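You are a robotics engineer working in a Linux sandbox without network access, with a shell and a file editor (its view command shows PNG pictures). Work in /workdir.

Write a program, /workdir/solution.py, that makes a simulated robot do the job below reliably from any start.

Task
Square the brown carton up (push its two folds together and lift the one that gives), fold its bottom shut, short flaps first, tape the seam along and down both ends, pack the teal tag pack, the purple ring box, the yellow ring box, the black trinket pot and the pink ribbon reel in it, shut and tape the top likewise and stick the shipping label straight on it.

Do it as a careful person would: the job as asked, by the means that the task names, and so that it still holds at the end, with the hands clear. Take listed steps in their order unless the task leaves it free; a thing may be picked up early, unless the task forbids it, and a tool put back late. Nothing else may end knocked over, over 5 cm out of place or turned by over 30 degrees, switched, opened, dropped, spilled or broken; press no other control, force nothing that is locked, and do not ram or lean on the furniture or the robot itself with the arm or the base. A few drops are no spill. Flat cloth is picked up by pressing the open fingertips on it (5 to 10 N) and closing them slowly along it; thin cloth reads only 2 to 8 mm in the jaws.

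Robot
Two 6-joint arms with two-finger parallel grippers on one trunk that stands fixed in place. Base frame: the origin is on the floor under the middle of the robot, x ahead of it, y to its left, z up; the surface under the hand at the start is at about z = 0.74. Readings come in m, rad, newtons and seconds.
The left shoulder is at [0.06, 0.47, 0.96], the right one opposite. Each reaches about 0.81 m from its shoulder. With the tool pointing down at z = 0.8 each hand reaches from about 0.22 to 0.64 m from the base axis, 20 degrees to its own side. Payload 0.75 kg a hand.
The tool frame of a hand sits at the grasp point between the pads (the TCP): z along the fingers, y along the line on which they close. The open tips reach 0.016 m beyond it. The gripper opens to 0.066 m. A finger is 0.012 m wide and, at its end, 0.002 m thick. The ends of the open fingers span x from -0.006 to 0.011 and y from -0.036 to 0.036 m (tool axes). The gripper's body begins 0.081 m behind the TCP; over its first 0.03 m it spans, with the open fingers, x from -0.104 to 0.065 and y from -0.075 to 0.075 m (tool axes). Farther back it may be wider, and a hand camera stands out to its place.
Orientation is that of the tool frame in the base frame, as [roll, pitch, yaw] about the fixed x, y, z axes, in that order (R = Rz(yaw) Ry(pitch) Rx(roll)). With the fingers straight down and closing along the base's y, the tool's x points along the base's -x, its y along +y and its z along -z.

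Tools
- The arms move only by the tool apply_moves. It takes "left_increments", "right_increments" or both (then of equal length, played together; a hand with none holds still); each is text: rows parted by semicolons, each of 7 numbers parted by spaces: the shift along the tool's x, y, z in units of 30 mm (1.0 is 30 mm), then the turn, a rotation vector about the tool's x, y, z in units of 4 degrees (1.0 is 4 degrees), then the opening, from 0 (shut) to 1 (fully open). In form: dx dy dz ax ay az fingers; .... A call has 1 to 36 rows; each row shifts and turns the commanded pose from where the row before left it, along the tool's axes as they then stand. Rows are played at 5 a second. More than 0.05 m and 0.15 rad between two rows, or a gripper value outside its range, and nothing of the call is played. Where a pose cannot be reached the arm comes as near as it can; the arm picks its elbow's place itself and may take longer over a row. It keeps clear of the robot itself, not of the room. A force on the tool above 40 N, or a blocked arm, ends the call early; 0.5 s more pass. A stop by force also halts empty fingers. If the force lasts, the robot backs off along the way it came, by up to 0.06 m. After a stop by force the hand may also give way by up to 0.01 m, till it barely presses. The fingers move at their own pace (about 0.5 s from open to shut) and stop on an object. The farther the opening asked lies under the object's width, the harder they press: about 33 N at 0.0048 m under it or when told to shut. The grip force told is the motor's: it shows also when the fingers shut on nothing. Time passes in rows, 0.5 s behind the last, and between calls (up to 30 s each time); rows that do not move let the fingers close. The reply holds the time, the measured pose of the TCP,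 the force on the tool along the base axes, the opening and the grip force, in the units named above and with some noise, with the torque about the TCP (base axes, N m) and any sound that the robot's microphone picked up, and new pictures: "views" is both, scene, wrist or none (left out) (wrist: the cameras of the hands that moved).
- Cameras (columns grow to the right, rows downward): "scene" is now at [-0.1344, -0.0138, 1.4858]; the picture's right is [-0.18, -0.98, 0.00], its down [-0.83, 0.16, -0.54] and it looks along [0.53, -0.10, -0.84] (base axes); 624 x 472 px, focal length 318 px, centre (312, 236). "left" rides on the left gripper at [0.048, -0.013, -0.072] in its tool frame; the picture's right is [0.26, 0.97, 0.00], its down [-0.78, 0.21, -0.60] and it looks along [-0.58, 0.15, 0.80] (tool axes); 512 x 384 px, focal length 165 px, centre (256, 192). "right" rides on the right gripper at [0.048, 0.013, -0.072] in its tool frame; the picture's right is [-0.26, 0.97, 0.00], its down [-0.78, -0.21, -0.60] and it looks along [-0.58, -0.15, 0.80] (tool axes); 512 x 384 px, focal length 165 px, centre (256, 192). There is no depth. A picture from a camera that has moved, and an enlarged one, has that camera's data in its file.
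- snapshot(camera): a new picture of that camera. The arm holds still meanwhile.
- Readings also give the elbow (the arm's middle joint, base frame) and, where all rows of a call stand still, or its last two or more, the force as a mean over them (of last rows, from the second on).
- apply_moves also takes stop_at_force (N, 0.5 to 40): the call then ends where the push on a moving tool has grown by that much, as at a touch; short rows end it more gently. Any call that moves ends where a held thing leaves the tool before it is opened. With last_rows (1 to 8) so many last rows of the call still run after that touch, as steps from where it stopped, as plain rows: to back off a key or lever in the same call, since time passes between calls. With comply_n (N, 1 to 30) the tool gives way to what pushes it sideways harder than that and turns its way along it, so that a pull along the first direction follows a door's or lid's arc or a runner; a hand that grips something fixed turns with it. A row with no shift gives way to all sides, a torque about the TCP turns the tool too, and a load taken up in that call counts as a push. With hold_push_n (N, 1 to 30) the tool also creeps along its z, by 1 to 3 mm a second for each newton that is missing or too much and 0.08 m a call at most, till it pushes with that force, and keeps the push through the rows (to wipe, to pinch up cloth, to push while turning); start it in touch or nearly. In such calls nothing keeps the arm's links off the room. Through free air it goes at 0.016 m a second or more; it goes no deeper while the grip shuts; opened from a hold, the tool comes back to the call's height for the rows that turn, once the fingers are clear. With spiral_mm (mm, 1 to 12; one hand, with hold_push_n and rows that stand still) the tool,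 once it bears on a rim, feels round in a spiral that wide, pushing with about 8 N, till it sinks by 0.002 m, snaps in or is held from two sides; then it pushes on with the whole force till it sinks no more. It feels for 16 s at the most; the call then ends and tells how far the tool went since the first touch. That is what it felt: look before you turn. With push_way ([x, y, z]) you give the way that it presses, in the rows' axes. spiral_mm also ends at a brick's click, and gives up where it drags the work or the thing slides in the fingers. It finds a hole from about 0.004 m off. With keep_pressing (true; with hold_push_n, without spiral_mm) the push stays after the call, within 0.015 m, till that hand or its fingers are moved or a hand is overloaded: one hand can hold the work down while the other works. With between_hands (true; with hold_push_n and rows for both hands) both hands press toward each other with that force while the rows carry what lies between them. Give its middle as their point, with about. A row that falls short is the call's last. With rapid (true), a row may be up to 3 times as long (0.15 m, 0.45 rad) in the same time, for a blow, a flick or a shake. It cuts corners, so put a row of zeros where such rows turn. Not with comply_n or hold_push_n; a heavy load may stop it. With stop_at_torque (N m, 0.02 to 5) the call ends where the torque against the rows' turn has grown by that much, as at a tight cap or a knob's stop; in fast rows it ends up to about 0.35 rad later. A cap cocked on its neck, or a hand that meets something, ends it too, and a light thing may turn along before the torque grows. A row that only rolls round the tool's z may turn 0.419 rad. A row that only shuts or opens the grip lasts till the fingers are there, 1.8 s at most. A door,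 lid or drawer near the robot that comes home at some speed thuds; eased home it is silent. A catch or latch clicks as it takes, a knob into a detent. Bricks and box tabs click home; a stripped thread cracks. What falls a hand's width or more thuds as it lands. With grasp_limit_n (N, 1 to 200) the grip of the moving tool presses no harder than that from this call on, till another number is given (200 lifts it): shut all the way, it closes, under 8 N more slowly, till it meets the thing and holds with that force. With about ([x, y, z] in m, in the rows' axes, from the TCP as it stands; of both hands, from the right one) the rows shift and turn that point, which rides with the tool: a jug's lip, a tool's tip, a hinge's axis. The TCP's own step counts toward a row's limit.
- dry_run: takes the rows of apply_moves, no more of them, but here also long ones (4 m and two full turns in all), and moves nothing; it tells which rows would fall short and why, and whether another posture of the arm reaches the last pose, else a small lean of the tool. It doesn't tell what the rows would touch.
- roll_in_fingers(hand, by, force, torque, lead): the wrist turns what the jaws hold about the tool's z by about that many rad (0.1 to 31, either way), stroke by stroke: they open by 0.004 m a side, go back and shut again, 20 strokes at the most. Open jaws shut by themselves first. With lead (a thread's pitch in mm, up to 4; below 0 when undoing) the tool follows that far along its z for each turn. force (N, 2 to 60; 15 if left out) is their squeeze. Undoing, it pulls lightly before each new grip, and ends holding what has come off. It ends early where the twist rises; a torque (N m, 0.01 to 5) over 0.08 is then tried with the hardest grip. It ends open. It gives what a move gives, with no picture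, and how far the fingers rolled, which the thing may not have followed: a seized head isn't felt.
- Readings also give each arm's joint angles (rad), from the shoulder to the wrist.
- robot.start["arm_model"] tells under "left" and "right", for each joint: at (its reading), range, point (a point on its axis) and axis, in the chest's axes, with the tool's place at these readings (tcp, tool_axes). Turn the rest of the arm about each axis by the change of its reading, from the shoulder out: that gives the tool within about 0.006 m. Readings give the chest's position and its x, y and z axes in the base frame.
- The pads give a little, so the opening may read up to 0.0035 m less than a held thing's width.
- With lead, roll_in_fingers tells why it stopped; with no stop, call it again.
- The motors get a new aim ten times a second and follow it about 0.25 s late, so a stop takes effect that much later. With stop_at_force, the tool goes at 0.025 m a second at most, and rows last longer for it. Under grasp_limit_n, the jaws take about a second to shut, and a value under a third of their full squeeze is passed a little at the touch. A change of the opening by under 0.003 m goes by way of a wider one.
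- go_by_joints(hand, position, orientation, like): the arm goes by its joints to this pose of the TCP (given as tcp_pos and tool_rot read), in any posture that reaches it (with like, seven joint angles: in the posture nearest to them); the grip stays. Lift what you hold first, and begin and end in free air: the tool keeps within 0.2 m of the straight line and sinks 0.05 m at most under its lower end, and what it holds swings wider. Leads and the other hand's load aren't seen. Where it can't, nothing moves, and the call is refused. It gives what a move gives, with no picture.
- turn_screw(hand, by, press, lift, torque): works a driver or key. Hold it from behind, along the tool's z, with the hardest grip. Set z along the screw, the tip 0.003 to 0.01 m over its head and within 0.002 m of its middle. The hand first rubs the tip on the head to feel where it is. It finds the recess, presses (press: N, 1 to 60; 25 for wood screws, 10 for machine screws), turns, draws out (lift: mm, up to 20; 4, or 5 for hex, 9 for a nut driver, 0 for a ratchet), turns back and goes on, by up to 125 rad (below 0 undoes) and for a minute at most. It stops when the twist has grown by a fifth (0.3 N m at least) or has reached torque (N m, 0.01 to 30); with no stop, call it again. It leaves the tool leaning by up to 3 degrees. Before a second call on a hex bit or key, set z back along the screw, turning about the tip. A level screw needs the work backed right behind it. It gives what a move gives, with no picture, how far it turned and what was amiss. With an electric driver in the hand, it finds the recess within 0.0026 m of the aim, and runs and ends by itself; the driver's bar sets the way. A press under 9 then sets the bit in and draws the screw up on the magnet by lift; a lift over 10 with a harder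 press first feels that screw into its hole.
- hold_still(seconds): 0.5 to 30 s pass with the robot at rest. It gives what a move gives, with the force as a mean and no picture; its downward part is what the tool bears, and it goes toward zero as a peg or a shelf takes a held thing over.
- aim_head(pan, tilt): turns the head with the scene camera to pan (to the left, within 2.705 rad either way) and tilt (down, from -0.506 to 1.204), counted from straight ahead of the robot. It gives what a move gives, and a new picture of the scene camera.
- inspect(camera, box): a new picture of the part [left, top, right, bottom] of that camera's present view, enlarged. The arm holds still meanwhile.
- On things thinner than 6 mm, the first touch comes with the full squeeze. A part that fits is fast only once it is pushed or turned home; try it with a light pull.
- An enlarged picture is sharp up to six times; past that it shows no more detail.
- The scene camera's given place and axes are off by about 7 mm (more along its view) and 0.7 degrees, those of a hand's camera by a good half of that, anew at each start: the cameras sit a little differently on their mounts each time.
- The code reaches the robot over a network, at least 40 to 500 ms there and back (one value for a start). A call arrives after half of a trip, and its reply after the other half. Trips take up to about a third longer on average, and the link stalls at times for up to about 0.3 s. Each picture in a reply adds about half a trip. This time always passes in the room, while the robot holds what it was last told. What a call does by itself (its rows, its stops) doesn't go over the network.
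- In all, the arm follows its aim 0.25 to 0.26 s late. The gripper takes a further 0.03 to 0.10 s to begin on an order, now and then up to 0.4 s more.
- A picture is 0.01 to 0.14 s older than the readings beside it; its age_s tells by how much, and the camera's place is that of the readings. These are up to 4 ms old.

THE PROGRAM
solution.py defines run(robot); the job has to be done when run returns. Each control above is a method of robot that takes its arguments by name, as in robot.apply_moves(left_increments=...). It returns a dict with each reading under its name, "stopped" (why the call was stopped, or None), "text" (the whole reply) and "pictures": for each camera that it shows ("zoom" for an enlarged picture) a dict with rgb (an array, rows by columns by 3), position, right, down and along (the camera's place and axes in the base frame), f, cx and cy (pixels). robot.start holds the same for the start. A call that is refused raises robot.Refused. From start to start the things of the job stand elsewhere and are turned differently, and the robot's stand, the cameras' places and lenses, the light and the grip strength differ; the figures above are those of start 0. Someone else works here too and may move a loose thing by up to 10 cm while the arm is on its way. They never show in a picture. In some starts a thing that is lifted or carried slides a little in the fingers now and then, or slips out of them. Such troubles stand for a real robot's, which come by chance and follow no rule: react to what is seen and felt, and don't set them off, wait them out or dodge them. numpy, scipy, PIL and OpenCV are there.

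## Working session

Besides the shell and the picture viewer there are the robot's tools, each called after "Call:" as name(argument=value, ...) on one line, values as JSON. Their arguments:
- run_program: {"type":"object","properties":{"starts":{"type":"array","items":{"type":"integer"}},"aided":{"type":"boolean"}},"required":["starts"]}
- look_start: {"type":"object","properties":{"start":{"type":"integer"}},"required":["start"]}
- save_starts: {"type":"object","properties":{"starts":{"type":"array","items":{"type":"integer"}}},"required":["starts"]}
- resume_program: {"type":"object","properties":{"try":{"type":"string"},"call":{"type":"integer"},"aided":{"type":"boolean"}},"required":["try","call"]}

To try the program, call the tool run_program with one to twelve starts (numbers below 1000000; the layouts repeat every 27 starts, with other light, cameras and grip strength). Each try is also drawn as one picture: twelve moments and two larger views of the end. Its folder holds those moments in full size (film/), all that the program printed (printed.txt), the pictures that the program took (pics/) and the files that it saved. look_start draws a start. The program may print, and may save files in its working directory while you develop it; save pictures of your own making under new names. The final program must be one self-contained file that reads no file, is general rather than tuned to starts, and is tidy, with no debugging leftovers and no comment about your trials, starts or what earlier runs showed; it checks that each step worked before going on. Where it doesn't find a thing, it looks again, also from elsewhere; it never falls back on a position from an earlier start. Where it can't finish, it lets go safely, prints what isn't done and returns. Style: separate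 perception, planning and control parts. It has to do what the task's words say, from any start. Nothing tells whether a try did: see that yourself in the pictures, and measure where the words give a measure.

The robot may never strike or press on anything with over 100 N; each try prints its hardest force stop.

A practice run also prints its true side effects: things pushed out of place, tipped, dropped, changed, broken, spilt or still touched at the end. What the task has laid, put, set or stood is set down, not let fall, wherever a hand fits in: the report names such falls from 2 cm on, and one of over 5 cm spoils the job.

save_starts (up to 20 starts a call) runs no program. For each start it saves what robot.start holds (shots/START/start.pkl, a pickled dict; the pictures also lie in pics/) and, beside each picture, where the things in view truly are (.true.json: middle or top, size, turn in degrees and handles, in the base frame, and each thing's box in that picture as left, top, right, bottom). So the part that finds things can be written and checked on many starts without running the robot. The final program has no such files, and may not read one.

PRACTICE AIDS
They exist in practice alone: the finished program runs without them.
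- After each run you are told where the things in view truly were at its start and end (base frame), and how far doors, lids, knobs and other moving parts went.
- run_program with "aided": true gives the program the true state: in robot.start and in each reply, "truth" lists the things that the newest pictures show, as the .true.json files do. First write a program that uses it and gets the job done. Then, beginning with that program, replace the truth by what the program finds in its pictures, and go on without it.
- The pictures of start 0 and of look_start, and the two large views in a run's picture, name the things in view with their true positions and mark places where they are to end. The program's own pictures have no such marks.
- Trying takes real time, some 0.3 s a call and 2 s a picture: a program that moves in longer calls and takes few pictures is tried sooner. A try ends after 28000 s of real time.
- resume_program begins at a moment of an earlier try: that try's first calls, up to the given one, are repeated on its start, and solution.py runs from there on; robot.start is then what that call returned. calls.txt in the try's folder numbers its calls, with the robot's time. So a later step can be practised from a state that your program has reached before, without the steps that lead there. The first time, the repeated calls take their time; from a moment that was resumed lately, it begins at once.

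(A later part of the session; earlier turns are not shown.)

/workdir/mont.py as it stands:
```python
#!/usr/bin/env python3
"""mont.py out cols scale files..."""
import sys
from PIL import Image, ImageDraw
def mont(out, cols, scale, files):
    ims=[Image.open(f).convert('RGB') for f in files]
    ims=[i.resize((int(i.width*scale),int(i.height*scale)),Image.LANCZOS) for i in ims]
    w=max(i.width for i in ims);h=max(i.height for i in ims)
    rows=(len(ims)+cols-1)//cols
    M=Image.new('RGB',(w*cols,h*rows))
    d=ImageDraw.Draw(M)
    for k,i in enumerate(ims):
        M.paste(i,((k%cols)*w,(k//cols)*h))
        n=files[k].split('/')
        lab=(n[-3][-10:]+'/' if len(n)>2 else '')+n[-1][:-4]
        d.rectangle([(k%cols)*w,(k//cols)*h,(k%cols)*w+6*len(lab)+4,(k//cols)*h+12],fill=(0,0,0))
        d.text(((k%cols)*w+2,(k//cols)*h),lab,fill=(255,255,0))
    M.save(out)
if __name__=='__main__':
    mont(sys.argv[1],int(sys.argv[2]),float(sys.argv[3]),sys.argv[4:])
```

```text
truly, at the end (base frame, m): brown carton middle [0.386, -0.037, 0.787], turned -2.0 degrees; shipping label middle [0.387, -0.086, 0.835], turned -90.0 degrees; red tape gun middle [0.498, -0.442, 0.769], turned -4.0 degrees; brown carton back wall middle [0.387, -0.191, 0.787], turned to 92.6 degrees (shut 90.0, open 0.0); black work board middle [0.404, 0.212, 0.744], turned -90.0 degrees; brown carton back top flap middle [0.388, -0.153, 0.833], turned to 89.9 degrees (shut 90.0, open 0.0)
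truly, parts that move: brown carton front bottom flap turns from 90 (shut) to 0 (open) degrees: 0 at the start, -73 to 90.6 on the way, 90 at the end; brown carton left bottom flap turns from 90 (shut) to 0 (open) degrees: 0 at the start, -46 to 123.7 on the way, 89.7 at the end; brown carton left wall turns from 90 (shut) to 0 (open) degrees: 2 at the start, 2 to 135 on the way, 87.4 at the end; brown carton back bottom flap turns from 90 (shut) to 0 (open) degrees: 0 at the start, -95.3 to 90.3 on the way, 90 at the end; brown carton back wall turns from 90 (shut) to 0 (open) degrees: 178 at the start, 45 to 178 on the way, 92.6 at the end; brown carton left top flap turns from 90 (shut) to 0 (open) degrees: 0 at the start, -58.3 to 116.8 on the way, 90 at the end; brown carton front top flap turns from 90 (shut) to 0 (open) degrees: 0 at the start, -101.7 to 90.4 on the way, 90.3 at the end; brown carton back top flap turns from 90 (shut) to 0 (open) degrees: 0 at the start, -99.9 to 90.3 on the way, 89.9 at the end
Trying again, as the left flap does not go down.
Trying again, as the purple ring box is no longer where it was seen.
The label lies 2 degrees askew, 1 mm from its spot.
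The carton is packed, taped and labelled.

start 91: the program ran to its end; ended at 1404 s after 702 calls; force stops 0; side effects: none; picture: runs/100_start91/film.png
truly, at the start (base frame, m): brown carton middle [0.37, -0.15, 0.742], turned -64.0 degrees; teal tag pack middle [0.326, 0.082, 0.76], turned 176.0 degrees; brown carton inside top [0.334, -0.168, 0.818], turned -64.0 degrees; purple ring box middle [0.388, 0.249, 0.768], turned 176.0 degrees; yellow ring box middle [0.288, 0.256, 0.768], turned 176.0 degrees; black trinket pot middle [0.381, 0.162, 0.771], turned 176.0 degrees; pink ribbon reel middle [0.282, 0.169, 0.761], turned 176.0 degrees; shipping label middle [0.57, 0.075, 0.815], turned -117.0 degrees; black work board middle [0.332, 0.168, 0.744], turned 176.0 degrees; yellow t-shirt middle [0.536, 0.249, 0.773]; label feeder middle [0.593, 0.063, 0.777], turned -117.0 degrees; brown carton left bottom flap middle [0.282, -0.154, 0.748], turned to 0.0 degrees (shut 90.0, open 0.0); brown carton left wall middle [0.354, -0.119, 0.748], turned to 2.0 degrees (shut 90.0, open 0.0); brown carton front bottom flap middle [0.294, -0.187, 0.742], turned to 0.0 degrees (shut 90.0, open 0.0); brown carton left top flap middle [0.426, -0.084, 0.748], turned to 0.0 degrees (shut 90.0, open 0.0); brown carton front top flap middle [0.445, -0.113, 0.742], turned to 0.0 degrees (shut 90.0, open 0.0)
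truly, at the end (base frame, m): brown carton middle [0.387, -0.026, 0.787], turned -3.0 degrees; brown carton inside top [0.383, -0.103, 0.748], turned -3.0 degrees; pink ribbon reel middle [0.43, -0.147, 0.76], turned 168.0 degrees; shipping label middle [0.383, -0.074, 0.835], turned -93.0 degrees; red tape gun middle [0.41, -0.611, 0.769], turned -2.0 degrees; brown carton back wall middle [0.385, -0.18, 0.787], turned to 92.6 degrees (shut 90.0, open 0.0); brown carton back top flap middle [0.387, -0.142, 0.833], turned to 89.9 degrees (shut 90.0, open 0.0)
truly, parts that move: brown carton left bottom flap turns from 90 (shut) to 0 (open) degrees: 0 at the start, -45.1 to 120.9 on the way, 89.7 at the end; brown carton left wall turns from 90 (shut) to 0 (open) degrees: 2 at the start, 2 to 135 on the way, 87.4 at the end; brown carton front bottom flap turns from 90 (shut) to 0 (open) degrees: 0 at the start, -68.1 to 90.7 on the way, 90 at the end; brown carton left top flap turns from 90 (shut) to 0 (open) degrees: 0 at the start, -58.9 to 119.8 on the way, 89.9 at the end; brown carton front top flap turns from 90 (shut) to 0 (open) degrees: 0 at the start, -102.6 to 90.5 on the way, 90.3 at the end; brown carton back top flap turns from 90 (shut) to 0 (open) degrees: 0 at the start, -99.9 to 90.3 on the way, 89.9 at the end; brown carton back wall turns from 90 (shut) to 0 (open) degrees: 178 at the start, 45 to 178 on the way, 92.6 at the end; brown carton back bottom flap turns from 90 (shut) to 0 (open) degrees: 0 at the start, -97.5 to 90.3 on the way, 90 at the end
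Trying again, as the teal tag pack is no longer where it was seen.
Trying again, as a move ended early: stopped in row 14 (right hand): the held thing left the tool; the commanded pose is now the measured one.
The label lies 0 degrees askew, 4 mm from its spot.
The carton is packed, taped and labelled.

start 92: the program ran to its end; ended at 1266 s after 663 calls; force stops 0; side effects: none; picture: runs/100_start92/film.png
truly, at the start (base frame, m): brown carton middle [0.394, -0.102, 0.742], turned -71.0 degrees; teal tag pack middle [0.378, 0.285, 0.76], turned -6.0 degrees; brown carton inside top [0.356, -0.115, 0.818], turned -71.0 degrees; purple ring box middle [0.309, 0.12, 0.768], turned -6.0 degrees; yellow ring box middle [0.408, 0.109, 0.768], turned -6.0 degrees; black trinket pot middle [0.318, 0.207, 0.771], turned -6.0 degrees; pink ribbon reel middle [0.418, 0.195, 0.761], turned -6.0 degrees; shipping label middle [0.618, 0.066, 0.815], turned -72.0 degrees; black work board middle [0.368, 0.199, 0.744], turned -6.0 degrees; brown carton left bottom flap middle [0.307, -0.095, 0.748], turned to 0.0 degrees (shut 90.0, open 0.0); brown carton front bottom flap middle [0.314, -0.129, 0.742], turned to 0.0 degrees (shut 90.0, open 0.0); brown carton left wall middle [0.382, -0.069, 0.748], turned to 2.0 degrees (shut 90.0, open 0.0); brown carton back bottom flap middle [0.363, -0.271, 0.751], turned to 0.0 degrees (shut 90.0, open 0.0); brown carton back wall middle [0.442, -0.244, 0.751], turned to 178.0 degrees (shut 90.0, open 0.0); brown carton left top flap middle [0.458, -0.043, 0.748], turned to 0.0 degrees (shut 90.0, open 0.0); brown carton front top flap middle [0.473, -0.075, 0.742], turned to 0.0 degrees (shut 90.0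, open 0.0)
truly, at the end (base frame, m): brown carton middle [0.386, -0.03, 0.787], turned -2.0 degrees; brown carton inside top [0.383, -0.107, 0.748], turned -2.0 degrees; pink ribbon reel middle [0.428, -0.148, 0.76], turned -9.0 degrees; shipping label middle [0.385, -0.08, 0.835], turned -92.0 degrees; red tape gun middle [0.476, -0.543, 0.769], turned -2.0 degrees; brown carton back wall middle [0.386, -0.184, 0.787], turned to 92.6 degrees (shut 90.0, open 0.0); black work board middle [0.368, 0.199, 0.744], turned -6.0 degrees; brown carton back top flap middle [0.388, -0.146, 0.833], turned to 89.8 degrees (shut 90.0, open 0.0)
truly, parts that move: brown carton left bottom flap turns from 90 (shut) to 0 (open) degrees: 0 at the start, -46.2 to 117.3 on the way, 89.7 at the end; brown carton front bottom flap turns from 90 (shut) to 0 (open) degrees: 0 at the start, -69.4 to 90.7 on the way, 90 at the end; brown carton left wall turns from 90 (shut) to 0 (open) degrees: 2 at the start, 2 to 135 on the way, 87.4 at the end; brown carton back bottom flap turns from 90 (shut) to 0 (open) degrees: 0 at the start, -95.4 to 90.3 on the way, 90 at the end; brown carton back wall turns from 90 (shut) to 0 (open) degrees: 178 at the start, 45 to 178 on the way, 92.6 at the end; brown carton left top flap turns from 90 (shut) to 0 (open) degrees: 0 at the start, -58.8 to 114.2 on the way, 89.9 at the end; brown carton front top flap turns from 90 (shut) to 0 (open) degrees: 0 at the start, -103.5 to 90.3 on the way, 90.2 at the end; brown carton back top flap turns from 90 (shut) to 0 (open) degrees: 0 at the start, -99.1 to 90.3 on the way, 89.8 at the end
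The label lies 0 degrees askew, 3 mm from its spot.
The carton is packed, taped and labelled.

start 93: the program ran to its end; ended at 1460 s after 630 calls; force stops 0; side effects: none; picture: runs/100_start93/film.png
truly, at the start (base frame, m): teal tag pack middle [0.49, 0.112, 0.76], turned -90.0 degrees; brown carton inside top [0.385, -0.151, 0.818], turned -105.0 degrees; purple ring box middle [0.319, 0.162, 0.768], turned -90.0 degrees; yellow ring box middle [0.319, 0.062, 0.768], turned -90.0 degrees; black trinket pot middle [0.406, 0.162, 0.771], turned -90.0 degrees; pink ribbon reel middle [0.406, 0.062, 0.761], turned -90.0 degrees; shipping label middle [0.607, 0.096, 0.815], turned -106.0 degrees; black work board middle [0.404, 0.112, 0.744], turned -90.0 degrees; brown carton left bottom flap middle [0.356, -0.107, 0.748], turned to 0.0 degrees (shut 90.0, open 0.0); brown carton front bottom flap middle [0.343, -0.14, 0.742], turned to 0.0 degrees (shut 90.0, open 0.0); brown carton left wall middle [0.433, -0.128, 0.748], turned to 2.0 degrees (shut 90.0, open 0.0); brown carton back bottom flap middle [0.304, -0.284, 0.751], turned to 0.0 degrees (shut 90.0, open 0.0); brown carton back wall middle [0.384, -0.306, 0.751], turned to 178.0 degrees (shut 90.0, open 0.0); brown carton left top flap middle [0.51, -0.149, 0.748], turned to 0.0 degrees (shut 90.0, open 0.0); brown carton front top flap middle [0.505, -0.184, 0.742], turned to 0.0 degrees (shut 90.0, open 0.0); brown carton back top flap middle [0.465, -0.328, 0.751], turned to 0.0 degrees (shut 90.0, open 0.0)
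truly, at the end (base frame, m): brown carton middle [0.389, -0.026, 0.787], turned -2.0 degrees; brown carton inside top [0.386, -0.102, 0.748], turned -2.0 degrees; black trinket pot middle [0.447, -0.063, 0.77], turned -92.0 degrees; pink ribbon reel middle [0.434, -0.149, 0.76], turned 134.0 degrees; shipping label middle [0.389, -0.071, 0.835], turned -91.0 degrees; red tape gun middle [0.479, -0.522, 0.769], turned -1.0 degrees; brown carton back wall middle [0.39, -0.179, 0.787], turned to 92.6 degrees (shut 90.0, open 0.0); brown carton back top flap middle [0.391, -0.141, 0.833], turned to 89.8 degrees (shut 90.0, open 0.0)
truly, parts that move: brown carton left bottom flap turns from 90 (shut) to 0 (open) degrees: 0 at the start, -46.7 to 118.3 on the way, 89.7 at the end; brown carton front bottom flap turns from 90 (shut) to 0 (open) degrees: 0 at the start, -71.1 to 90.6 on the way, 90 at the end; brown carton left wall turns from 90 (shut) to 0 (open) degrees: 2 at the start, 2 to 135 on the way, 87.4 at the end; brown carton back bottom flap turns from 90 (shut) to 0 (open) degrees: 0 at the start, -95.8 to 90.3 on the way, 90 at the end; brown carton back wall turns from 90 (shut) to 0 (open) degrees: 178 at the start, 45 to 178 on the way, 92.6 at the end; brown carton left top flap turns from 90 (shut) to 0 (open) degrees: 0 at the start, -60.9 to 117.6 on the way, 89.9 at the end; brown carton front top flap turns from 90 (shut) to 0 (open) degrees: 0 at the start, -101.7 to 90.6 on the way, 90.3 at the end; brown carton back top flap turns from 90 (shut) to 0 (open) degrees: 0 at the start, -99.7 to 90.3 on the way, 89.8 at the end
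The label lies 1 degrees askew, 3 mm from its spot.
The carton is packed, taped and labelled.

start 94: the program ran to its end; ended at 1343 s after 678 calls; force stops 0; side effects: none; picture: runs/100_start94/film.png
truly, at the start (base frame, m): brown carton middle [0.471, -0.209, 0.742], turned -88.0 degrees; teal tag pack middle [0.49, 0.112, 0.76], turned -90.0 degrees; brown carton inside top [0.432, -0.21, 0.818], turned -88.0 degrees; purple ring box middle [0.319, 0.162, 0.768], turned -90.0 degrees; yellow ring box middle [0.319, 0.062, 0.768], turned -90.0 degrees; black trinket pot middle [0.406, 0.162, 0.771], turned -90.0 degrees; pink ribbon reel middle [0.406, 0.062, 0.761], turned -90.0 degrees; shipping label middle [0.618, 0.087, 0.815], turned -90.0 degrees; black work board middle [0.404, 0.112, 0.744], turned -90.0 degrees; brown carton left bottom flap middle [0.39, -0.176, 0.748], turned to 0.0 degrees (shut 90.0, open 0.0); brown carton front bottom flap middle [0.388, -0.211, 0.742], turned to 0.0 degrees (shut 90.0, open 0.0); brown carton left wall middle [0.47, -0.173, 0.748], turned to 2.0 degrees (shut 90.0, open 0.0); brown carton back bottom flap middle [0.392, -0.361, 0.751], turned to 0.0 degrees (shut 90.0, open 0.0); brown carton left top flap middle [0.55, -0.171, 0.748], turned to 0.0 degrees (shut 90.0, open 0.0); brown carton back wall middle [0.476, -0.358, 0.751], turned to 178.0 degrees (shut 90.0, open 0.0); brown carton front top flap middle [0.555, -0.206, 0.742], turned to 0.0 degrees (shut 90.0, open 0.0)
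truly, at the end (base frame, m): brown carton middle [0.391, -0.043, 0.787], turned 2.0 degrees; brown carton inside top [0.394, -0.12, 0.748], turned 2.0 degrees; black trinket pot middle [0.453, -0.078, 0.77], turned -97.0 degrees; pink ribbon reel middle [0.443, -0.162, 0.76], turned 122.0 degrees; shipping label middle [0.392, -0.092, 0.835], turned -87.0 degrees; red tape gun middle [0.468, -0.549, 0.769], turned 4.0 degrees; brown carton back wall middle [0.403, -0.196, 0.787], turned to 92.6 degrees (shut 90.0, open 0.0); brown carton back top flap middle [0.402, -0.158, 0.833], turned to 89.9 degrees (shut 90.0, open 0.0)
truly, parts that move: brown carton left bottom flap turns from 90 (shut) to 0 (open) degrees: 0 at the start, -46.8 to 117.8 on the way, 89.7 at the end; brown carton front bottom flap turns from 90 (shut) to 0 (open) degrees: 0 at the start, -69 to 90.5 on the way, 90 at the end; brown carton left wall turns from 90 (shut) to 0 (open) degrees: 2 at the start, 2 to 135 on the way, 87.4 at the end; brown carton back bottom flap turns from 90 (shut) to 0 (open) degrees: 0 at the start, -97.5 to 90.3 on the way, 90 at the end; brown carton left top flap turns from 90 (shut) to 0 (open) degrees: 0 at the start, -57.5 to 120.5 on the way, 90 at the end; brown carton back wall turns from 90 (shut) to 0 (open) degrees: 178 at the start, 45 to 178 on the way, 92.6 at the end; brown carton front top flap turns from 90 (shut) to 0 (open) degrees: 0 at the start, -100.5 to 90.3 on the way, 90.3 at the end; brown carton back top flap turns from 90 (shut) to 0 (open) degrees: 0 at the start, -101.4 to 90.3 on the way, 89.9 at the end
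Trying again, as a move ended early: stopped in row 14 (right hand): the held thing left the tool; the commanded pose is now the measured one.
The label lies 0 degrees askew, 3 mm from its spot.
The carton is packed, taped and labelled.

start 95: the program ran to its end; ended at 1251 s after 656 calls; force stops 0; side effects: none; picture: runs/100_start95/film.png
truly, at the start (base frame, m): brown carton middle [0.387, -0.185, 0.742], turned -93.0 degrees; teal tag pack middle [0.354, 0.259, 0.76], turned 0.0 degrees; brown carton inside top [0.347, -0.183, 0.818], turned -93.0 degrees; purple ring box middle [0.304, 0.088, 0.768], turned 0.0 degrees; yellow ring box middle [0.404, 0.088, 0.768], turned 0.0 degrees; black trinket pot middle [0.304, 0.175, 0.771], turned 0.0 degrees; pink ribbon reel middle [0.404, 0.175, 0.761], turned 0.0 degrees; shipping label middle [0.618, 0.087, 0.815], turned -90.0 degrees; brown carton front top flap middle [0.471, -0.19, 0.742], turned to 0.0 degrees (shut 90.0, open 0.0); brown carton left wall middle [0.389, -0.15, 0.748], turned to 2.0 degrees (shut 90.0, open 0.0); brown carton left top flap middle [0.469, -0.154, 0.748], turned to 0.0 degrees (shut 90.0, open 0.0); brown carton back wall middle [0.378, -0.335, 0.751], turned to 178.0 degrees (shut 90.0, open 0.0); brown carton back top flap middle [0.462, -0.339, 0.751], turned to 0.0 degrees (shut 90.0, open 0.0); brown carton front bottom flap middle [0.303, -0.18, 0.742], turned to 0.0 degrees (shut 90.0, open 0.0); brown carton left bottom flap middle [0.309, -0.146, 0.748], turned to 0.0 degrees (shut 90.0, open 0.0); brown carton back bottom flap middle [0.295, -0.33, 0.751], turned to 0.0 degrees (shut 90.0, open 0.0)
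truly, at the end (base frame, m): brown carton middle [0.374, -0.032, 0.787], turned -3.0 degrees; brown carton inside top [0.37, -0.109, 0.748], turned -3.0 degrees; pink ribbon reel middle [0.416, -0.152, 0.76], turned -2.0 degrees; shipping label middle [0.372, -0.08, 0.835], turned -92.0 degrees; red tape gun middle [0.478, -0.545, 0.769], turned 1.0 degrees; brown carton back wall middle [0.373, -0.186, 0.787], turned to 92.6 degrees (shut 90.0, open 0.0); brown carton back top flap middle [0.375, -0.148, 0.833], turned to 89.9 degrees (shut 90.0, open 0.0)
truly, parts that move: brown carton front top flap turns from 90 (shut) to 0 (open) degrees: 0 at the start, -101.5 to 90.3 on the way, 90.3 at the end; brown carton left wall turns from 90 (shut) to 0 (open) degrees: 2 at the start, 2 to 135 on the way, 87.4 at the end; brown carton left top flap turns from 90 (shut) to 0 (open) degrees: 0 at the start, -57.1 to 116.8 on the way, 90 at the end; brown carton back wall turns from 90 (shut) to 0 (open) degrees: 178 at the start, 45 to 178 on the way, 92.6 at the end; brown carton back top flap turns from 90 (shut) to 0 (open) degrees: 0 at the start, -100 to 90.3 on the way, 89.9 at the end; brown carton front bottom flap turns from 90 (shut) to 0 (open) degrees: 0 at the start, -71.5 to 90.6 on the way, 90 at the end; brown carton left bottom flap turns from 90 (shut) to 0 (open) degrees: 0 at the start, -41 to 124.1 on the way, 89.7 at the end; brown carton back bottom flap turns from 90 (shut) to 0 (open) degrees: 0 at the start, -96.9 to 90.3 on the way, 90 at the end
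The label lies 1 degrees askew, 2 mm from its spot.
The carton is packed, taped and labelled.

start 96: the program ran to its end; ended at 1545 s after 678 calls; force stops 0; side effects: none; picture: runs/100_start96/film.png
truly, at the start (base frame, m): brown carton middle [0.431, -0.104, 0.742], turned -87.0 degrees; teal tag pack middle [0.35, 0.246, 0.76], turned 8.0 degrees; brown carton inside top [0.391, -0.106, 0.818], turned -87.0 degrees; purple ring box middle [0.325, 0.07, 0.768], turned 8.0 degrees; yellow ring box middle [0.424, 0.084, 0.768], turned 8.0 degrees; black trinket pot middle [0.312, 0.156, 0.771], turned 8.0 degrees; pink ribbon reel middle [0.411, 0.17, 0.761], turned 8.0 degrees; shipping label middle [0.643, 0.087, 0.815], turned -90.0 degrees; brown carton back bottom flap middle [0.354, -0.258, 0.751], turned to 0.0 degrees (shut 90.0, open 0.0); brown carton back wall middle [0.438, -0.254, 0.751], turned to 178.0 degrees (shut 90.0, open 0.0); brown carton front bottom flap middle [0.347, -0.108, 0.742], turned to 0.0 degrees (shut 90.0, open 0.0); brown carton left bottom flap middle [0.35, -0.073, 0.748], turned to 0.0 degrees (shut 90.0, open 0.0); brown carton left wall middle [0.429, -0.069, 0.748], turned to 2.0 degrees (shut 90.0, open 0.0); brown carton back top flap middle [0.522, -0.25, 0.751], turned to 0.0 degrees (shut 90.0, open 0.0); black work board middle [0.362, 0.161, 0.744], turned 8.0 degrees; brown carton front top flap middle [0.515, -0.101, 0.742], turned to 0.0 degrees (shut 90.0, open 0.0)
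truly, at the end (base frame, m): brown carton middle [0.382, -0.031, 0.787], turned -3.0 degrees; brown carton inside top [0.378, -0.108, 0.748], turned -3.0 degrees; pink ribbon reel middle [0.424, -0.148, 0.76], turned 6.0 degrees; shipping label middle [0.381, -0.079, 0.835], turned -92.0 degrees; red tape gun middle [0.479, -0.521, 0.769], turned 4.0 degrees; brown carton back wall middle [0.38, -0.185, 0.787], turned to 92.6 degrees (shut 90.0, open 0.0); brown carton back top flap middle [0.382, -0.147, 0.833], turned to 89.8 degrees (shut 90.0, open 0.0)
truly, parts that move: brown carton back bottom flap turns from 90 (shut) to 0 (open) degrees: 0 at the start, -99.7 to 90.3 on the way, 90 at the end; brown carton back wall turns from 90 (shut) to 0 (open) degrees: 178 at the start, 45 to 178 on the way, 92.6 at the end; brown carton front bottom flap turns from 90 (shut) to 0 (open) degrees: 0 at the start, -66 to 90.7 on the way, 90 at the end; brown carton left bottom flap turns from 90 (shut) to 0 (open) degrees: 0 at the start, -44.5 to 120.9 on the way, 89.7 at the end; brown carton left wall turns from 90 (shut) to 0 (open) degrees: 2 at the start, 2 to 135 on the way, 87.4 at the end; brown carton back top flap turns from 90 (shut) to 0 (open) degrees: 0 at the start, -99.4 to 90.3 on the way, 89.8 at the end; brown carton front top flap turns from 90 (shut) to 0 (open) degrees: 0 at the start, -102.6 to 90.3 on the way, 90.2 at the end; brown carton left top flap turns from 90 (shut) to 0 (open) degrees: 0 at the start, -61.3 to 118.9 on the way, 89.9 at the end
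Trying again, as the pink ribbon reel is no longer where it was seen.
The label lies 1 degrees askew, 1 mm from its spot.
The carton is packed, taped and labelled.

start 97: the program ran to its end; ended at 1531 s after 680 calls; force stops 0; side effects: none; picture: runs/100_start97/film.png
truly, at the start (base frame, m): brown carton middle [0.454, -0.202, 0.742], turned -97.0 degrees; teal tag pack middle [0.49, 0.112, 0.76], turned -90.0 degrees; brown carton inside top [0.415, -0.197, 0.818], turned -97.0 degrees; purple ring box middle [0.319, 0.162, 0.768], turned -90.0 degrees; yellow ring box middle [0.319, 0.062, 0.768], turned -90.0 degrees; black trinket pot middle [0.406, 0.162, 0.771], turned -90.0 degrees; pink ribbon reel middle [0.406, 0.062, 0.761], turned -90.0 degrees; shipping label middle [0.64, 0.119, 0.815], turned -99.0 degrees; brown carton back wall middle [0.436, -0.351, 0.751], turned to 178.0 degrees (shut 90.0, open 0.0); brown carton left wall middle [0.458, -0.167, 0.748], turned to 2.0 degrees (shut 90.0, open 0.0); brown carton front bottom flap middle [0.371, -0.192, 0.742], turned to 0.0 degrees (shut 90.0, open 0.0); brown carton back bottom flap middle [0.353, -0.34, 0.751], turned to 0.0 degrees (shut 90.0, open 0.0); brown carton left bottom flap middle [0.379, -0.157, 0.748], turned to 0.0 degrees (shut 90.0, open 0.0); brown carton front top flap middle [0.537, -0.212, 0.742], turned to 0.0 degrees (shut 90.0, open 0.0); brown carton back top flap middle [0.519, -0.361, 0.751], turned to 0.0 degrees (shut 90.0, open 0.0); brown carton left top flap middle [0.538, -0.177, 0.748], turned to 0.0 degrees (shut 90.0, open 0.0)
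truly, at the end (base frame, m): brown carton middle [0.381, -0.029, 0.787], turned 0.0 degrees; brown carton inside top [0.381, -0.106, 0.748], turned 0.0 degrees; pink ribbon reel middle [0.43, -0.148, 0.76], turned -91.0 degrees; shipping label middle [0.382, -0.074, 0.835], turned -90.0 degrees; red tape gun middle [0.482, -0.536, 0.769], turned -7.0 degrees; brown carton back wall middle [0.388, -0.183, 0.787], turned to 92.6 degrees (shut 90.0, open 0.0); brown carton back top flap middle [0.388, -0.145, 0.833], turned to 89.7 degrees (shut 90.0, open 0.0)
truly, parts that move: brown carton back wall turns from 90 (shut) to 0 (open) degrees: 178 at the start, 45 to 178 on the way, 92.6 at the end; brown carton left wall turns from 90 (shut) to 0 (open) degrees: 2 at the start, 2 to 135 on the way, 87.4 at the end; brown carton front bottom flap turns from 90 (shut) to 0 (open) degrees: 0 at the start, -71.3 to 90.7 on the way, 90 at the end; brown carton back bottom flap turns from 90 (shut) to 0 (open) degrees: 0 at the start, -96.5 to 90.3 on the way, 90 at the end; brown carton left bottom flap turns from 90 (shut) to 0 (open) degrees: 0 at the start, -45.6 to 128.1 on the way, 89.7 at the end; brown carton front top flap turns from 90 (shut) to 0 (open) degrees: 0 at the start, -102.7 to 90.7 on the way, 90.3 at the end; brown carton back top flap turns from 90 (shut) to 0 (open) degrees: 0 at the start, -99.1 to 90.3 on the way, 89.7 at the end; brown carton left top flap turns from 90 (shut) to 0 (open) degrees: 0 at the start, -60.8 to 118.5 on the way, 89.9 at the end
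The label lies 0 degrees askew, 4 mm from its spot.
The carton is packed, taped and labelled.

start 98: the program ran to its end; ended at 1332 s after 641 calls; force stops 0; side effects: none; picture: runs/100_start98/film.png
truly, at the start (base frame, m): brown carton middle [0.442, -0.241, 0.742], turned -87.0 degrees; teal tag pack middle [0.49, 0.062, 0.76], turned -90.0 degrees; brown carton inside top [0.402, -0.243, 0.818], turned -87.0 degrees; purple ring box middle [0.319, 0.112, 0.768], turned -90.0 degrees; yellow ring box middle [0.319, 0.012, 0.768], turned -90.0 degrees; black trinket pot middle [0.406, 0.112, 0.771], turned -90.0 degrees; pink ribbon reel middle [0.406, 0.012, 0.761], turned -90.0 degrees; shipping label middle [0.609, 0.048, 0.815], turned -71.0 degrees; black work board middle [0.404, 0.062, 0.744], turned -90.0 degrees; brown carton left bottom flap middle [0.36, -0.21, 0.748], turned to 0.0 degrees (shut 90.0, open 0.0); brown carton front bottom flap middle [0.358, -0.245, 0.742], turned to 0.0 degrees (shut 90.0, open 0.0); brown carton left wall middle [0.44, -0.206, 0.748], turned to 2.0 degrees (shut 90.0, open 0.0); brown carton back bottom flap middle [0.365, -0.395, 0.751], turned to 0.0 degrees (shut 90.0, open 0.0); brown carton back wall middle [0.449, -0.391, 0.751], turned to 178.0 degrees (shut 90.0, open 0.0); brown carton left top flap middle [0.52, -0.203, 0.748], turned to 0.0 degrees (shut 90.0, open 0.0); brown carton front top flap middle [0.526, -0.237, 0.742], turned to 0.0 degrees (shut 90.0, open 0.0)
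truly, at the end (base frame, m): brown carton middle [0.373, -0.067, 0.787], turned -2.0 degrees; brown carton inside top [0.371, -0.143, 0.748], turned -2.0 degrees; black trinket pot middle [0.435, -0.104, 0.77], turned -1.0 degrees; pink ribbon reel middle [0.415, -0.186, 0.76], turned -167.0 degrees; shipping label middle [0.373, -0.113, 0.835], turned -91.0 degrees; red tape gun middle [0.491, -0.596, 0.769], turned -1.0 degrees; brown carton back wall middle [0.375, -0.22, 0.787], turned to 92.5 degrees (shut 90.0, open 0.0); brown carton back top flap middle [0.376, -0.182, 0.833], turned to 89.9 degrees (shut 90.0, open 0.0); brown carton left top flap middle [0.301, -0.14, 0.829], turned to 90.0 degrees (shut 90.0, open 0.0); brown carton left wall middle [0.263, -0.14, 0.787], turned to 87.5 degrees (shut 90.0, open 0.0)
truly, parts that move: brown carton left bottom flap turns from 90 (shut) to 0 (open) degrees: 0 at the start, -46.5 to 120 on the way, 89.7 at the end; brown carton front bottom flap turns from 90 (shut) to 0 (open) degrees: 0 at the start, -64.9 to 90.5 on the way, 90 at the end; brown carton left wall turns from 90 (shut) to 0 (open) degrees: 2 at the start, 2 to 135 on the way, 87.5 at the end; brown carton back bottom flap turns from 90 (shut) to 0 (open) degrees: 0 at the start, -99 to 90.4 on the way, 90 at the end; brown carton back wall turns from 90 (shut) to 0 (open) degrees: 178 at the start, 45 to 178 on the way, 92.5 at the end; brown carton left top flap turns from 90 (shut) to 0 (open) degrees: 0 at the start, -55.5 to 119.5 on the way, 90 at the end; brown carton front top flap turns from 90 (shut) to 0 (open) degrees: 0 at the start, -102.6 to 90.4 on the way, 90.3 at the end; brown carton back top flap turns from 90 (shut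) to 0 (open) degrees: 0 at the start, -99.4 to 90.3 on the way, 89.9 at the end
The label lies 0 degrees askew, 2 mm from its spot.
The carton is packed, taped and labelled.
```

```bash
cd /workdir
cat ov; ls runs/100_start91 runs/100_start91/film; grep -n "left the tool" runs/100_start9[14]/calls.txt | head; head -5 runs/100_start91/calls.txt
```

```text
#!/bin/bash
for f in runs/$1_start*/log.txt; do echo "$f $(grep '== step' $f|tail -1)"; grep -E "^(Trying|Withdraw|The t|NOT)|BACK|ASTRAY|MISS|heard|stow" $f|grep -v -E "TEXT|snap"|cut -c1-${2:-170}|uniq -c; done
runs/100_start91:
calls.txt
film
film.png
pics
printed.txt
solution.py

runs/100_start91/film:
00_0s.png
01_33s.png
02_76s.png
03_142s.png
04_218s.png
05_324s.png
06_458s.png
07_638s.png
08_836s.png
09_1046s.png
10_1224s.png
11_1404s.png
1 1.2 s aim_head
2 3.2 s apply_moves
3 4.3 s hold_still
4 4.4 s snapshot
5 4.5 s snapshot
```

```bash
cd /workdir && ./mont.py tmp/end100.png 4 0.75 $(for s in 87 88 89 90 91 92 93 94 95 96 97 98; do ls runs/100_start$s/pics/*.png | tail -1; done); ls runs/100_start91/pics | wc -l; ls runs/100_start91/pics | tail -4; cat runs/100_start91/printed.txt
```

```text
372
756_zoom.json
756_zoom.png
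757_zoom.json
757_zoom.png
Trying again, as the teal tag pack is no longer where it was seen.
Trying again, as a move ended early: stopped in row 14 (right hand): the held thing left the tool; the commanded pose is now the measured one.
The label lies 0 degrees askew, 4 mm from its spot.
The carton is packed, taped and labelled.
```

View /workdir/tmp/end100.png

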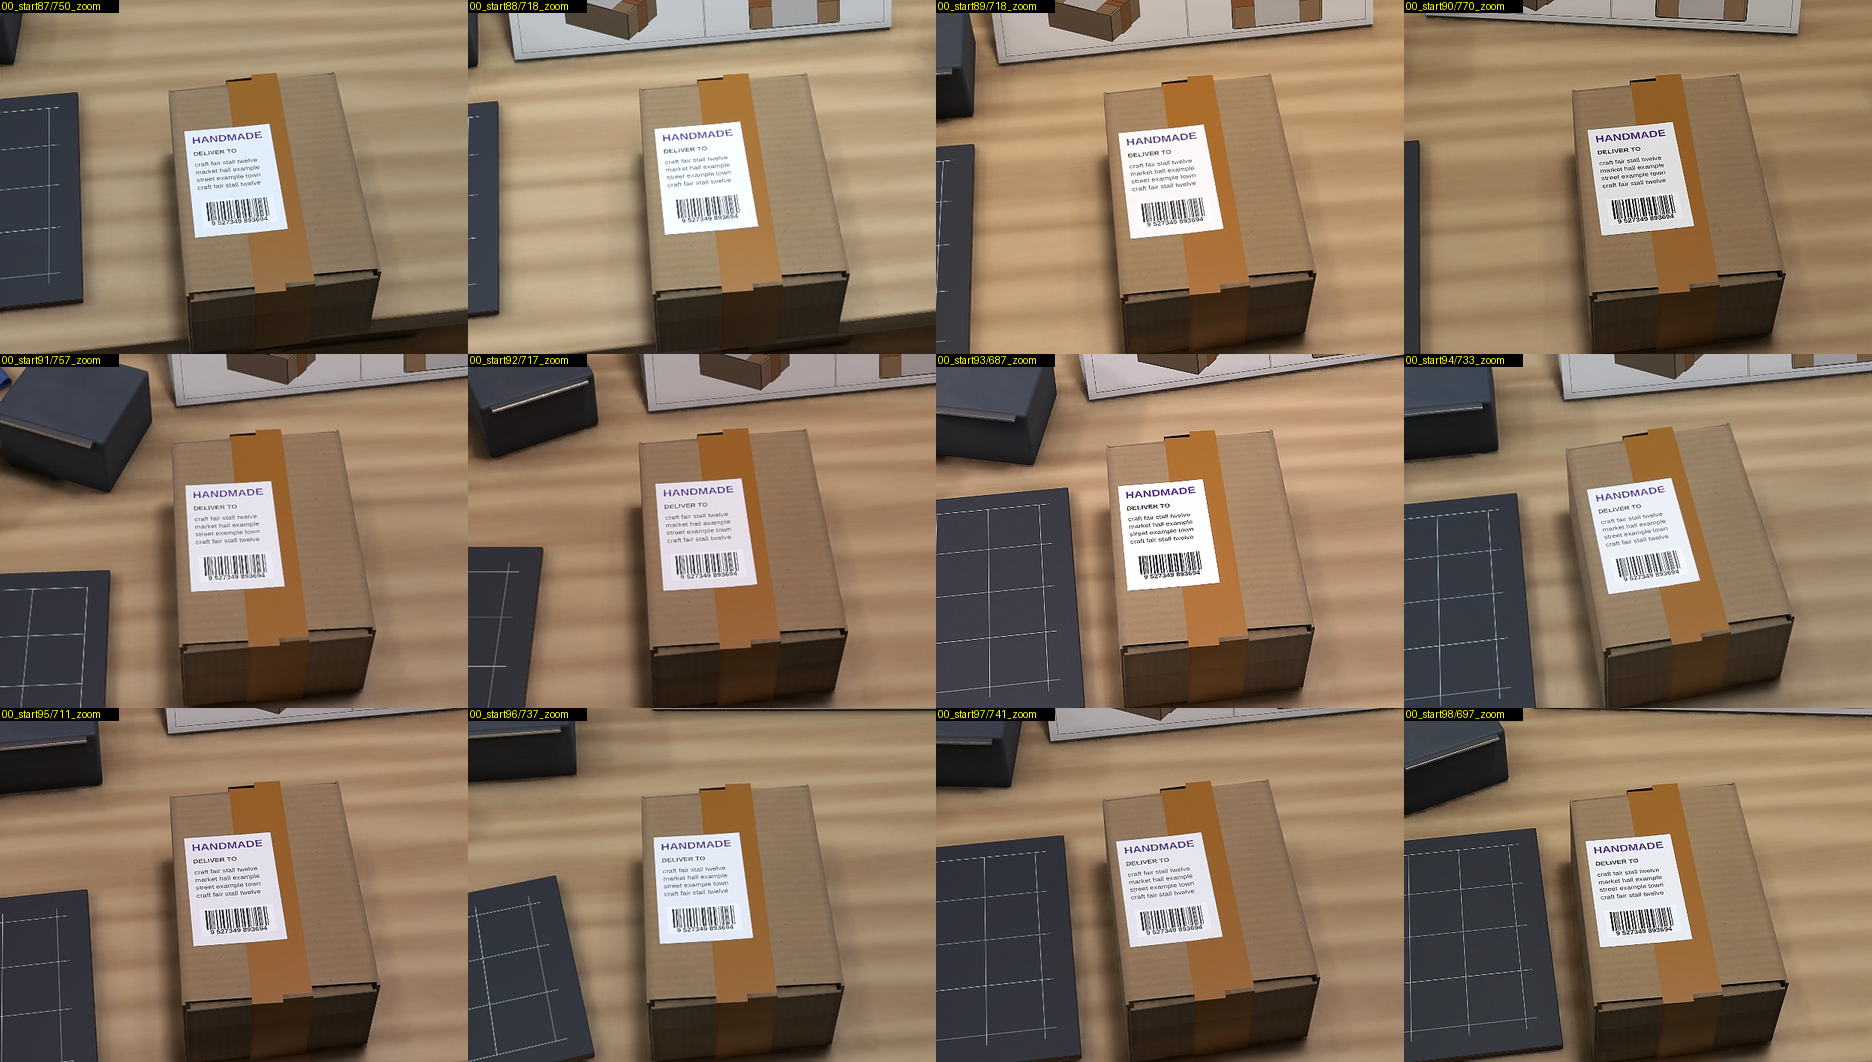

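View /workdir/runs/100_start91/film.png

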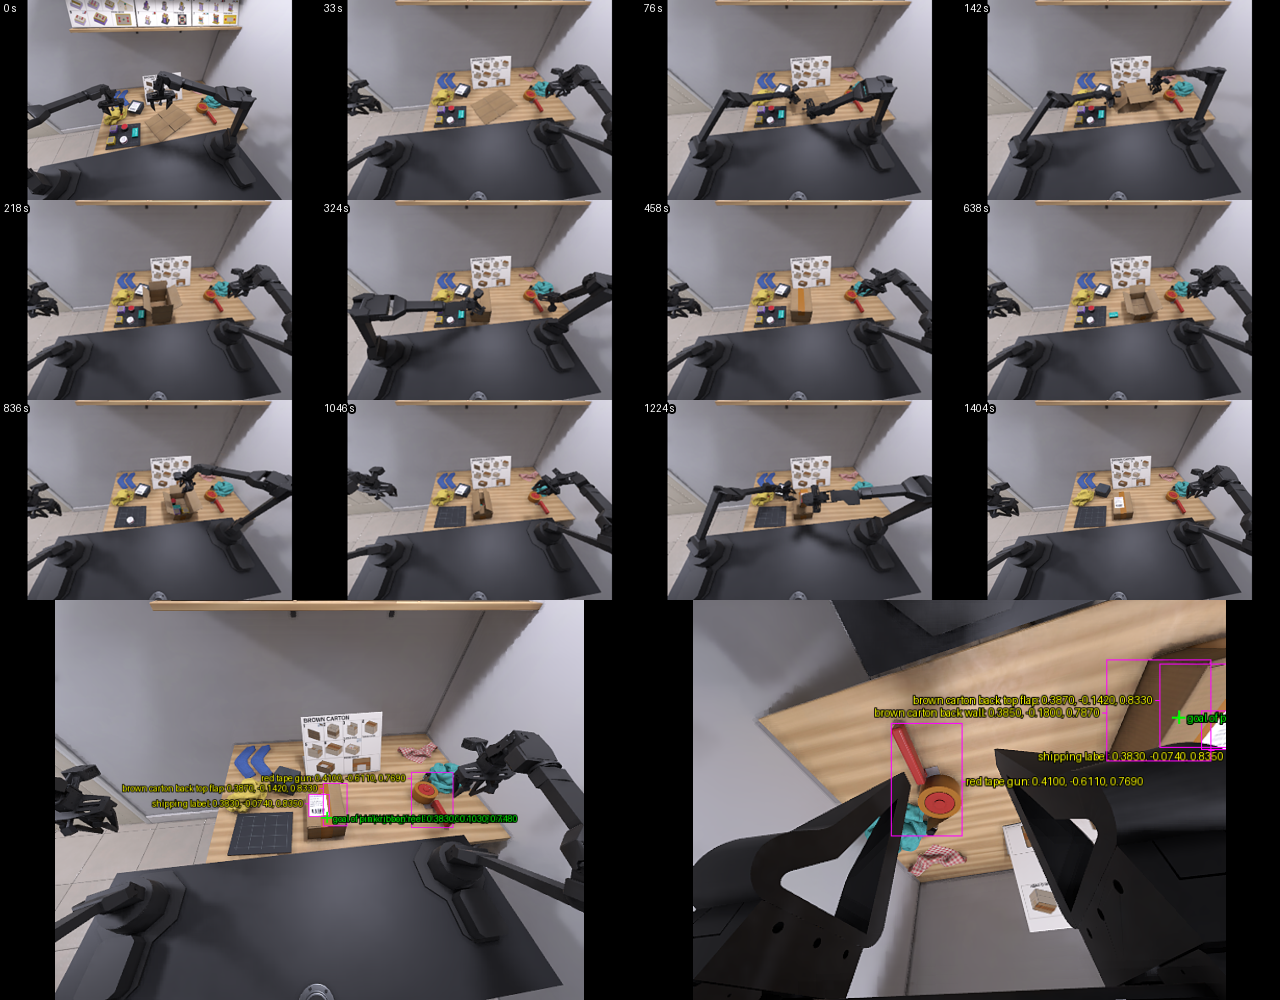

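```bash
cd /workdir && sed -n 735,870p src/p_job.py
```

```text
        self.carton = self.carton.but(near=-28, far=-32)
        self.clear_off()

    def pack(self, good):
        """The right hand packs; what it cannot take from where it stands, the left hand sets before it."""
        frame = self.see_good(good)
        carton = self.see_carton()
        if np.all(np.abs(carton.place.local(frame.p)[:2]) < (HALF_LENGTH, HALF_WIDTH)):
            del self.goods[good.name]
            return True
        if not carton.is_at(self.places.packing, 0.03, 10):
            self.pinch()
            self.set_down(self.places.packing, 0.006)
            return False
        lean = math.copysign(15, SLOTS[good.name][1])
        pick = best_pick('right', good, frame, {lean: way_into(carton, good, lean)}, self.obstacles(good))
        if pick:
            return self.put_in(good, *pick)
        if not (self.move_good(good, self.places.relays) or self.slide_good(good) or self.make_room(good)):
            raise Trouble('no hand can get at the %s' % good.name)
        return False

    def see_good(self, good):
        """Look for the good around its last place, and failing that all over the work place."""
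        try:
            self.goods[good.name] = self.see(good, self.goods[good.name].p, 0.13, [])
        except Trouble:
            self.goods[good.name] = self.see(good, vec(0.4, 0.02, TABLE), 0.3)
        return self.goods[good.name]

    def others(self, good):
        return [other for other in GOODS if other is not good and other.name in self.goods]

    def surroundings(self, but=None):
        """The goods, the label's feeder and the robot's own base."""
        return sum((other.body.placed(self.goods[other.name]) for other in self.others(but)), BASE_PLATE + FEEDER.placed(self.label))

    def obstacles(self, good):
        return self.surroundings(good) + self.carton.figure

    def slide_good(self, good):
        """Slide a flat good under the left hand's finger tips to where they have room around it. Says whether that was done."""
        d, frame, obstacles = self.driver, self.goods[good.name], self.obstacles(good)
        ways = ways_down(good, self.places.relays[0], obstacles)
        goal = good.height < 0.6 * good.width and slide_goal(good, frame, ways, obstacles, self.floor)
        if goal:
            print('  slide', (goal.p - frame.p).round(3))  # DEV
            d.glide({'left': [good_pin(frame, good, up) for up in (0.14, 0.07)]}, opening=OPEN)
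            self.confirm_good('left', good)
            d.grip('left', 0.016)
            d.go({'left': good_pin(frame, good, 0.012)}, speed=0.06)
            d.move({'left': good_pin(frame, good)}, speed=0.04)
            for place in (frame, goal):
                d.move({'left': good_pin(place, good)}, speed=0.04, rest=1, push={'left': -4 * Z})
                self.show('slid', ['left'])  # DEV
            self.goods[good.name] = goal
            d.go({'left': good_pin(goal, good, 0.07)})
            self.clear_off(['left'])
        return bool(goal)

    def make_room(self, good):
        """Set one of the good's nearest neighbours on a spare spot. Says whether that was done."""
        frame = self.goods[good.name]
        for other in sorted(self.others(good), key=lambda other: self.see_good(other).gap(frame)[0])[:2]:
            obstacles = self.obstacles(other)
            spots = [spot for spot in self.places.spare if spot.gap(frame)[0] > 0.1]
            if self.move_good(other, sorted(spots, key=lambda spot: -obstacles.distance(other.body.placed(spot).lines[:, 0]))):
                return True
        return False

    def move_good(self, good, spots):
        """With the left hand, set the good on the first of the spots that is free. Says whether that was done."""
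        d, frame, obstacles = self.driver, self.goods[good.name], self.obstacles(good)
        for spot in spots:
            ways = ways_down(good, spot, obstacles) if spot.gap(frame)[0] > 0.02 else {}
            pick = best_pick('left', good, frame, ways, obstacles)
            if pick:
                grip, way = pick
                self.take('left', good, grip, transfer(grip, way))
                d.go({'left': transfer(grip, way, 2)[1:-1]})
                self.check_grip()
                d.move({'left': way[2]}, speed=0.05)
                self.show('set', ['left'])  # DEV
                self.let_go(spot, OPEN)
                d.go({'left': way[0]})
                self.clear_off(['left'])
                return True
        return False

    def take(self, hand, good, grip, then):
        """Grip the good, after a last look from just over it, and draw it up."""
        d, model = self.driver, ARMS[hand]
        q = model.start_for([over(grip, 0.09), grip, *then])
        d.glide({hand: [model.carried(q, 0.08 * Z), q]}, opening=good.opening)
        d.go({hand: over(grip, 0.05)})
        self.confirm_good(hand, good)
        d.go({hand: grip}, speed=0.06)
        d.grip(hand, SHUT, force=GENTLE_GRIP)
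        self.held = hand, good, grip
        self.check_grip()
        d.go({hand: over(grip, 0.09)})
        self.check_grip()

    def confirm_good(self, hand, good):
        """With the hand about to touch the good, make sure that it's still where it was seen."""
        frame = self.goods[good.name]
        seen_twice = self.doubted is not None and self.doubted.gap(frame)[0] < 0.005
        if not good.is_at(self.eyes.look(hand), frame, 0.012, 0.3 if seen_twice else good.plain_fit):
            self.doubted = frame
            raise Trouble('the %s is no longer where it was seen' % good.name)

    def is_gripped(self):
        hand, good, _ = self.held
        return -0.007 < self.driver.arms[hand].width - good.width < 0.003

    def check_grip(self):
        if not self.is_gripped():
            raise Trouble('the %s is not in the fingers' % self.held[1].name)

    def let_go(self, frame, opening):
        hand, good, _ = self.held
        self.goods[good.name], self.held = frame, None
        self.driver.grip(hand, opening)

    def put_good_back(self):
        """Set the held good down where it was taken; if it has slipped out, it's to be looked for under the hand."""
        d, (hand, good, grip) = self.driver, self.held
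        arm = d.arms[hand]
        print('  BACK', hand, good.name, arm.width, arm.pose, T(good.name))  # DEV
        carried = np.linalg.norm((arm.aim.p - grip.p)[:2]) > 0.03
        if d.grip(hand, SHUT, force=GENTLE_GRIP) > 0.01 and carried:
            d.go({hand: arm.aim.shifted(max(0, (0.95 if hand == 'right' else 0.86) - arm.aim.p[2]) * Z)})
        if arm.width < 0.01:
            return self.let_go(level(*arm.pose.p[:2], 0), 0.03)
        if carried:
            d.glide({hand: arm.nearest(over(grip, 0.09))})
```

```bash
cd /workdir && awk '$2>560 && $2<760' runs/100_start87/calls.txt | awk '{printf "%s:%s:%s ", $1,$2,substr($4,1,4)}'; echo; ls runs/100_start87/pics/*.png | xargs -n1 basename | tr '\n' ' '
```

```text
286:561.4:appl 287:561.5:insp 288:565.7:appl 289:567.3:go_b 290:568.8:go_b 291:571.6:appl 292:571.7:insp 293:573.4:appl 294:574.4:appl 295:575.5:appl 296:576.5:appl 297:583.0:appl 298:585.5:appl 299:586.9:appl 300:589.0:appl 301:593.9:appl 302:595.4:go_b 303:596.9:go_b 304:600.8:appl 305:600.9:insp 306:601.8:insp 307:602.0:insp 308:609.1:appl 309:610.2:hold 310:610.3:insp 311:612.0:appl 312:615.5:appl 313:617.4:appl 314:618.9:appl 315:625.6:appl 316:625.8:insp 317:632.2:appl 318:632.3:insp 319:633.7:appl 320:635.2:appl 321:637.5:appl 322:639.4:appl 323:640.2:appl 324:647.4:appl 325:650.0:appl 326:652.5:appl 327:653.7:appl 328:655.2:appl 329:656.4:appl 330:662.4:appl 331:662.5:insp 332:663.4:insp 333:663.7:insp 334:669.6:appl 335:670.7:appl 336:670.8:snap 337:672.3:appl 338:674.2:appl 339:675.6:appl 340:679.7:appl 341:681.0:appl 342:682.0:appl 343:683.5:appl 344:690.0:appl 345:690.1:insp 346:690.3:insp 347:696.8:appl 348:697.9:appl 349:698.0:snap 350:704.5:appl 351:704.6:insp 352:704.9:insp 353:711.5:appl 354:712.5:appl 355:712.7:snap 356:719.1:appl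 357:719.2:insp 358:719.5:insp 359:725.9:appl 360:727.0:appl 361:727.1:snap 362:733.5:appl 363:733.6:insp 364:733.9:insp 365:740.7:appl 366:741.7:appl 367:741.9:snap 368:743.6:appl 369:744.7:hold 370:746.6:appl 371:748.0:appl 372:751.0:appl 373:752.9:appl 374:755.1:appl 375:756.2:appl 376:757.4:appl 377:757.5:snap 378:759.3:appl 
000_left.png 000_right.png 000_scene.png 001_scene.png 004_left.png 005_right.png 009_left.png 010_right.png 013_left.png 014_right.png 018_left.png 019_right.png 023_left.png 024_right.png 027_left.png 029_right.png 031_zoom.png 032_zoom.png 033_zoom.png 034_zoom.png 036_zoom.png 037_zoom.png 038_zoom.png 039_zoom.png 040_zoom.png 041_zoom.png 042_zoom.png 043_zoom.png 044_zoom.png 045_zoom.png 050_zoom.png 061_zoom.png 067_zoom.png 085_zoom.png 088_zoom.png 098_zoom.png 101_zoom.png 115_zoom.png 117_zoom.png 126_zoom.png 129_zoom.png 137_zoom.png 140_zoom.png 159_zoom.png 160_zoom.png 162_zoom.png 171_zoom.png 174_zoom.png 183_zoom.png 185_zoom.png 214_zoom.png 215_zoom.png 220_right.png 226_right.png 232_right.png 234_right.png 236_right.png 238_right.png 240_right.png 242_right.png 244_right.png 246_right.png 248_right.png 251_right.png 253_right.png 255_right.png 257_right.png 261_right.png 263_right.png 266_right.png 272_right.png 274_right.png 276_right.png 278_right.png 280_right.png 283_right.png 285_right.png 287_right.png 289_right.png 291_right.png 305_zoom.png 306_zoom.png 309_right.png 311_zoom.png 312_zoom.png 317_zoom.png 331_zoom.png 336_zoom.png 350_zoom.png 351_zoom.png 352_zoom.png 356_zoom.png 362_zoom.png 364_zoom.png 378_zoom.png 379_zoom.png 380_zoom.png 383_left.png 393_zoom.png 394_zoom.png 397_right.png 399_zoom.png 400_zoom.png 403_right.png 406_zoom.png 407_zoom.png 410_right.png 412_zoom.png 413_zoom.png 416_right.png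 427_right.png 430_zoom.png 431_zoom.png 434_left.png 443_zoom.png 444_zoom.png 448_right.png 457_right.png 460_zoom.png 461_zoom.png 464_left.png 474_zoom.png 475_zoom.png 478_right.png 487_right.png 490_zoom.png 491_zoom.png 494_left.png 504_zoom.png 505_zoom.png 508_right.png 517_right.png 520_zoom.png 521_zoom.png 525_left.png 534_zoom.png 535_zoom.png 538_right.png 547_right.png 550_zoom.png 553_zoom.png 562_zoom.png 564_zoom.png 571_zoom.png 574_zoom.png 601_zoom.png 602_zoom.png 606_right.png 612_right.png 617_right.png 619_right.png 621_right.png 623_right.png 626_right.png 628_right.png 630_right.png 632_right.png 634_right.png 636_right.png 640_right.png 642_right.png 644_right.png 650_right.png 652_right.png 654_right.png 656_right.png 658_right.png 660_right.png 662_right.png 664_right.png 666_right.png 668_right.png 683_zoom.png 684_zoom.png 687_right.png 689_zoom.png 690_zoom.png 691_zoom.png 697_zoom.png 702_zoom.png 705_zoom.png 749_zoom.png 750_zoom.png 
```

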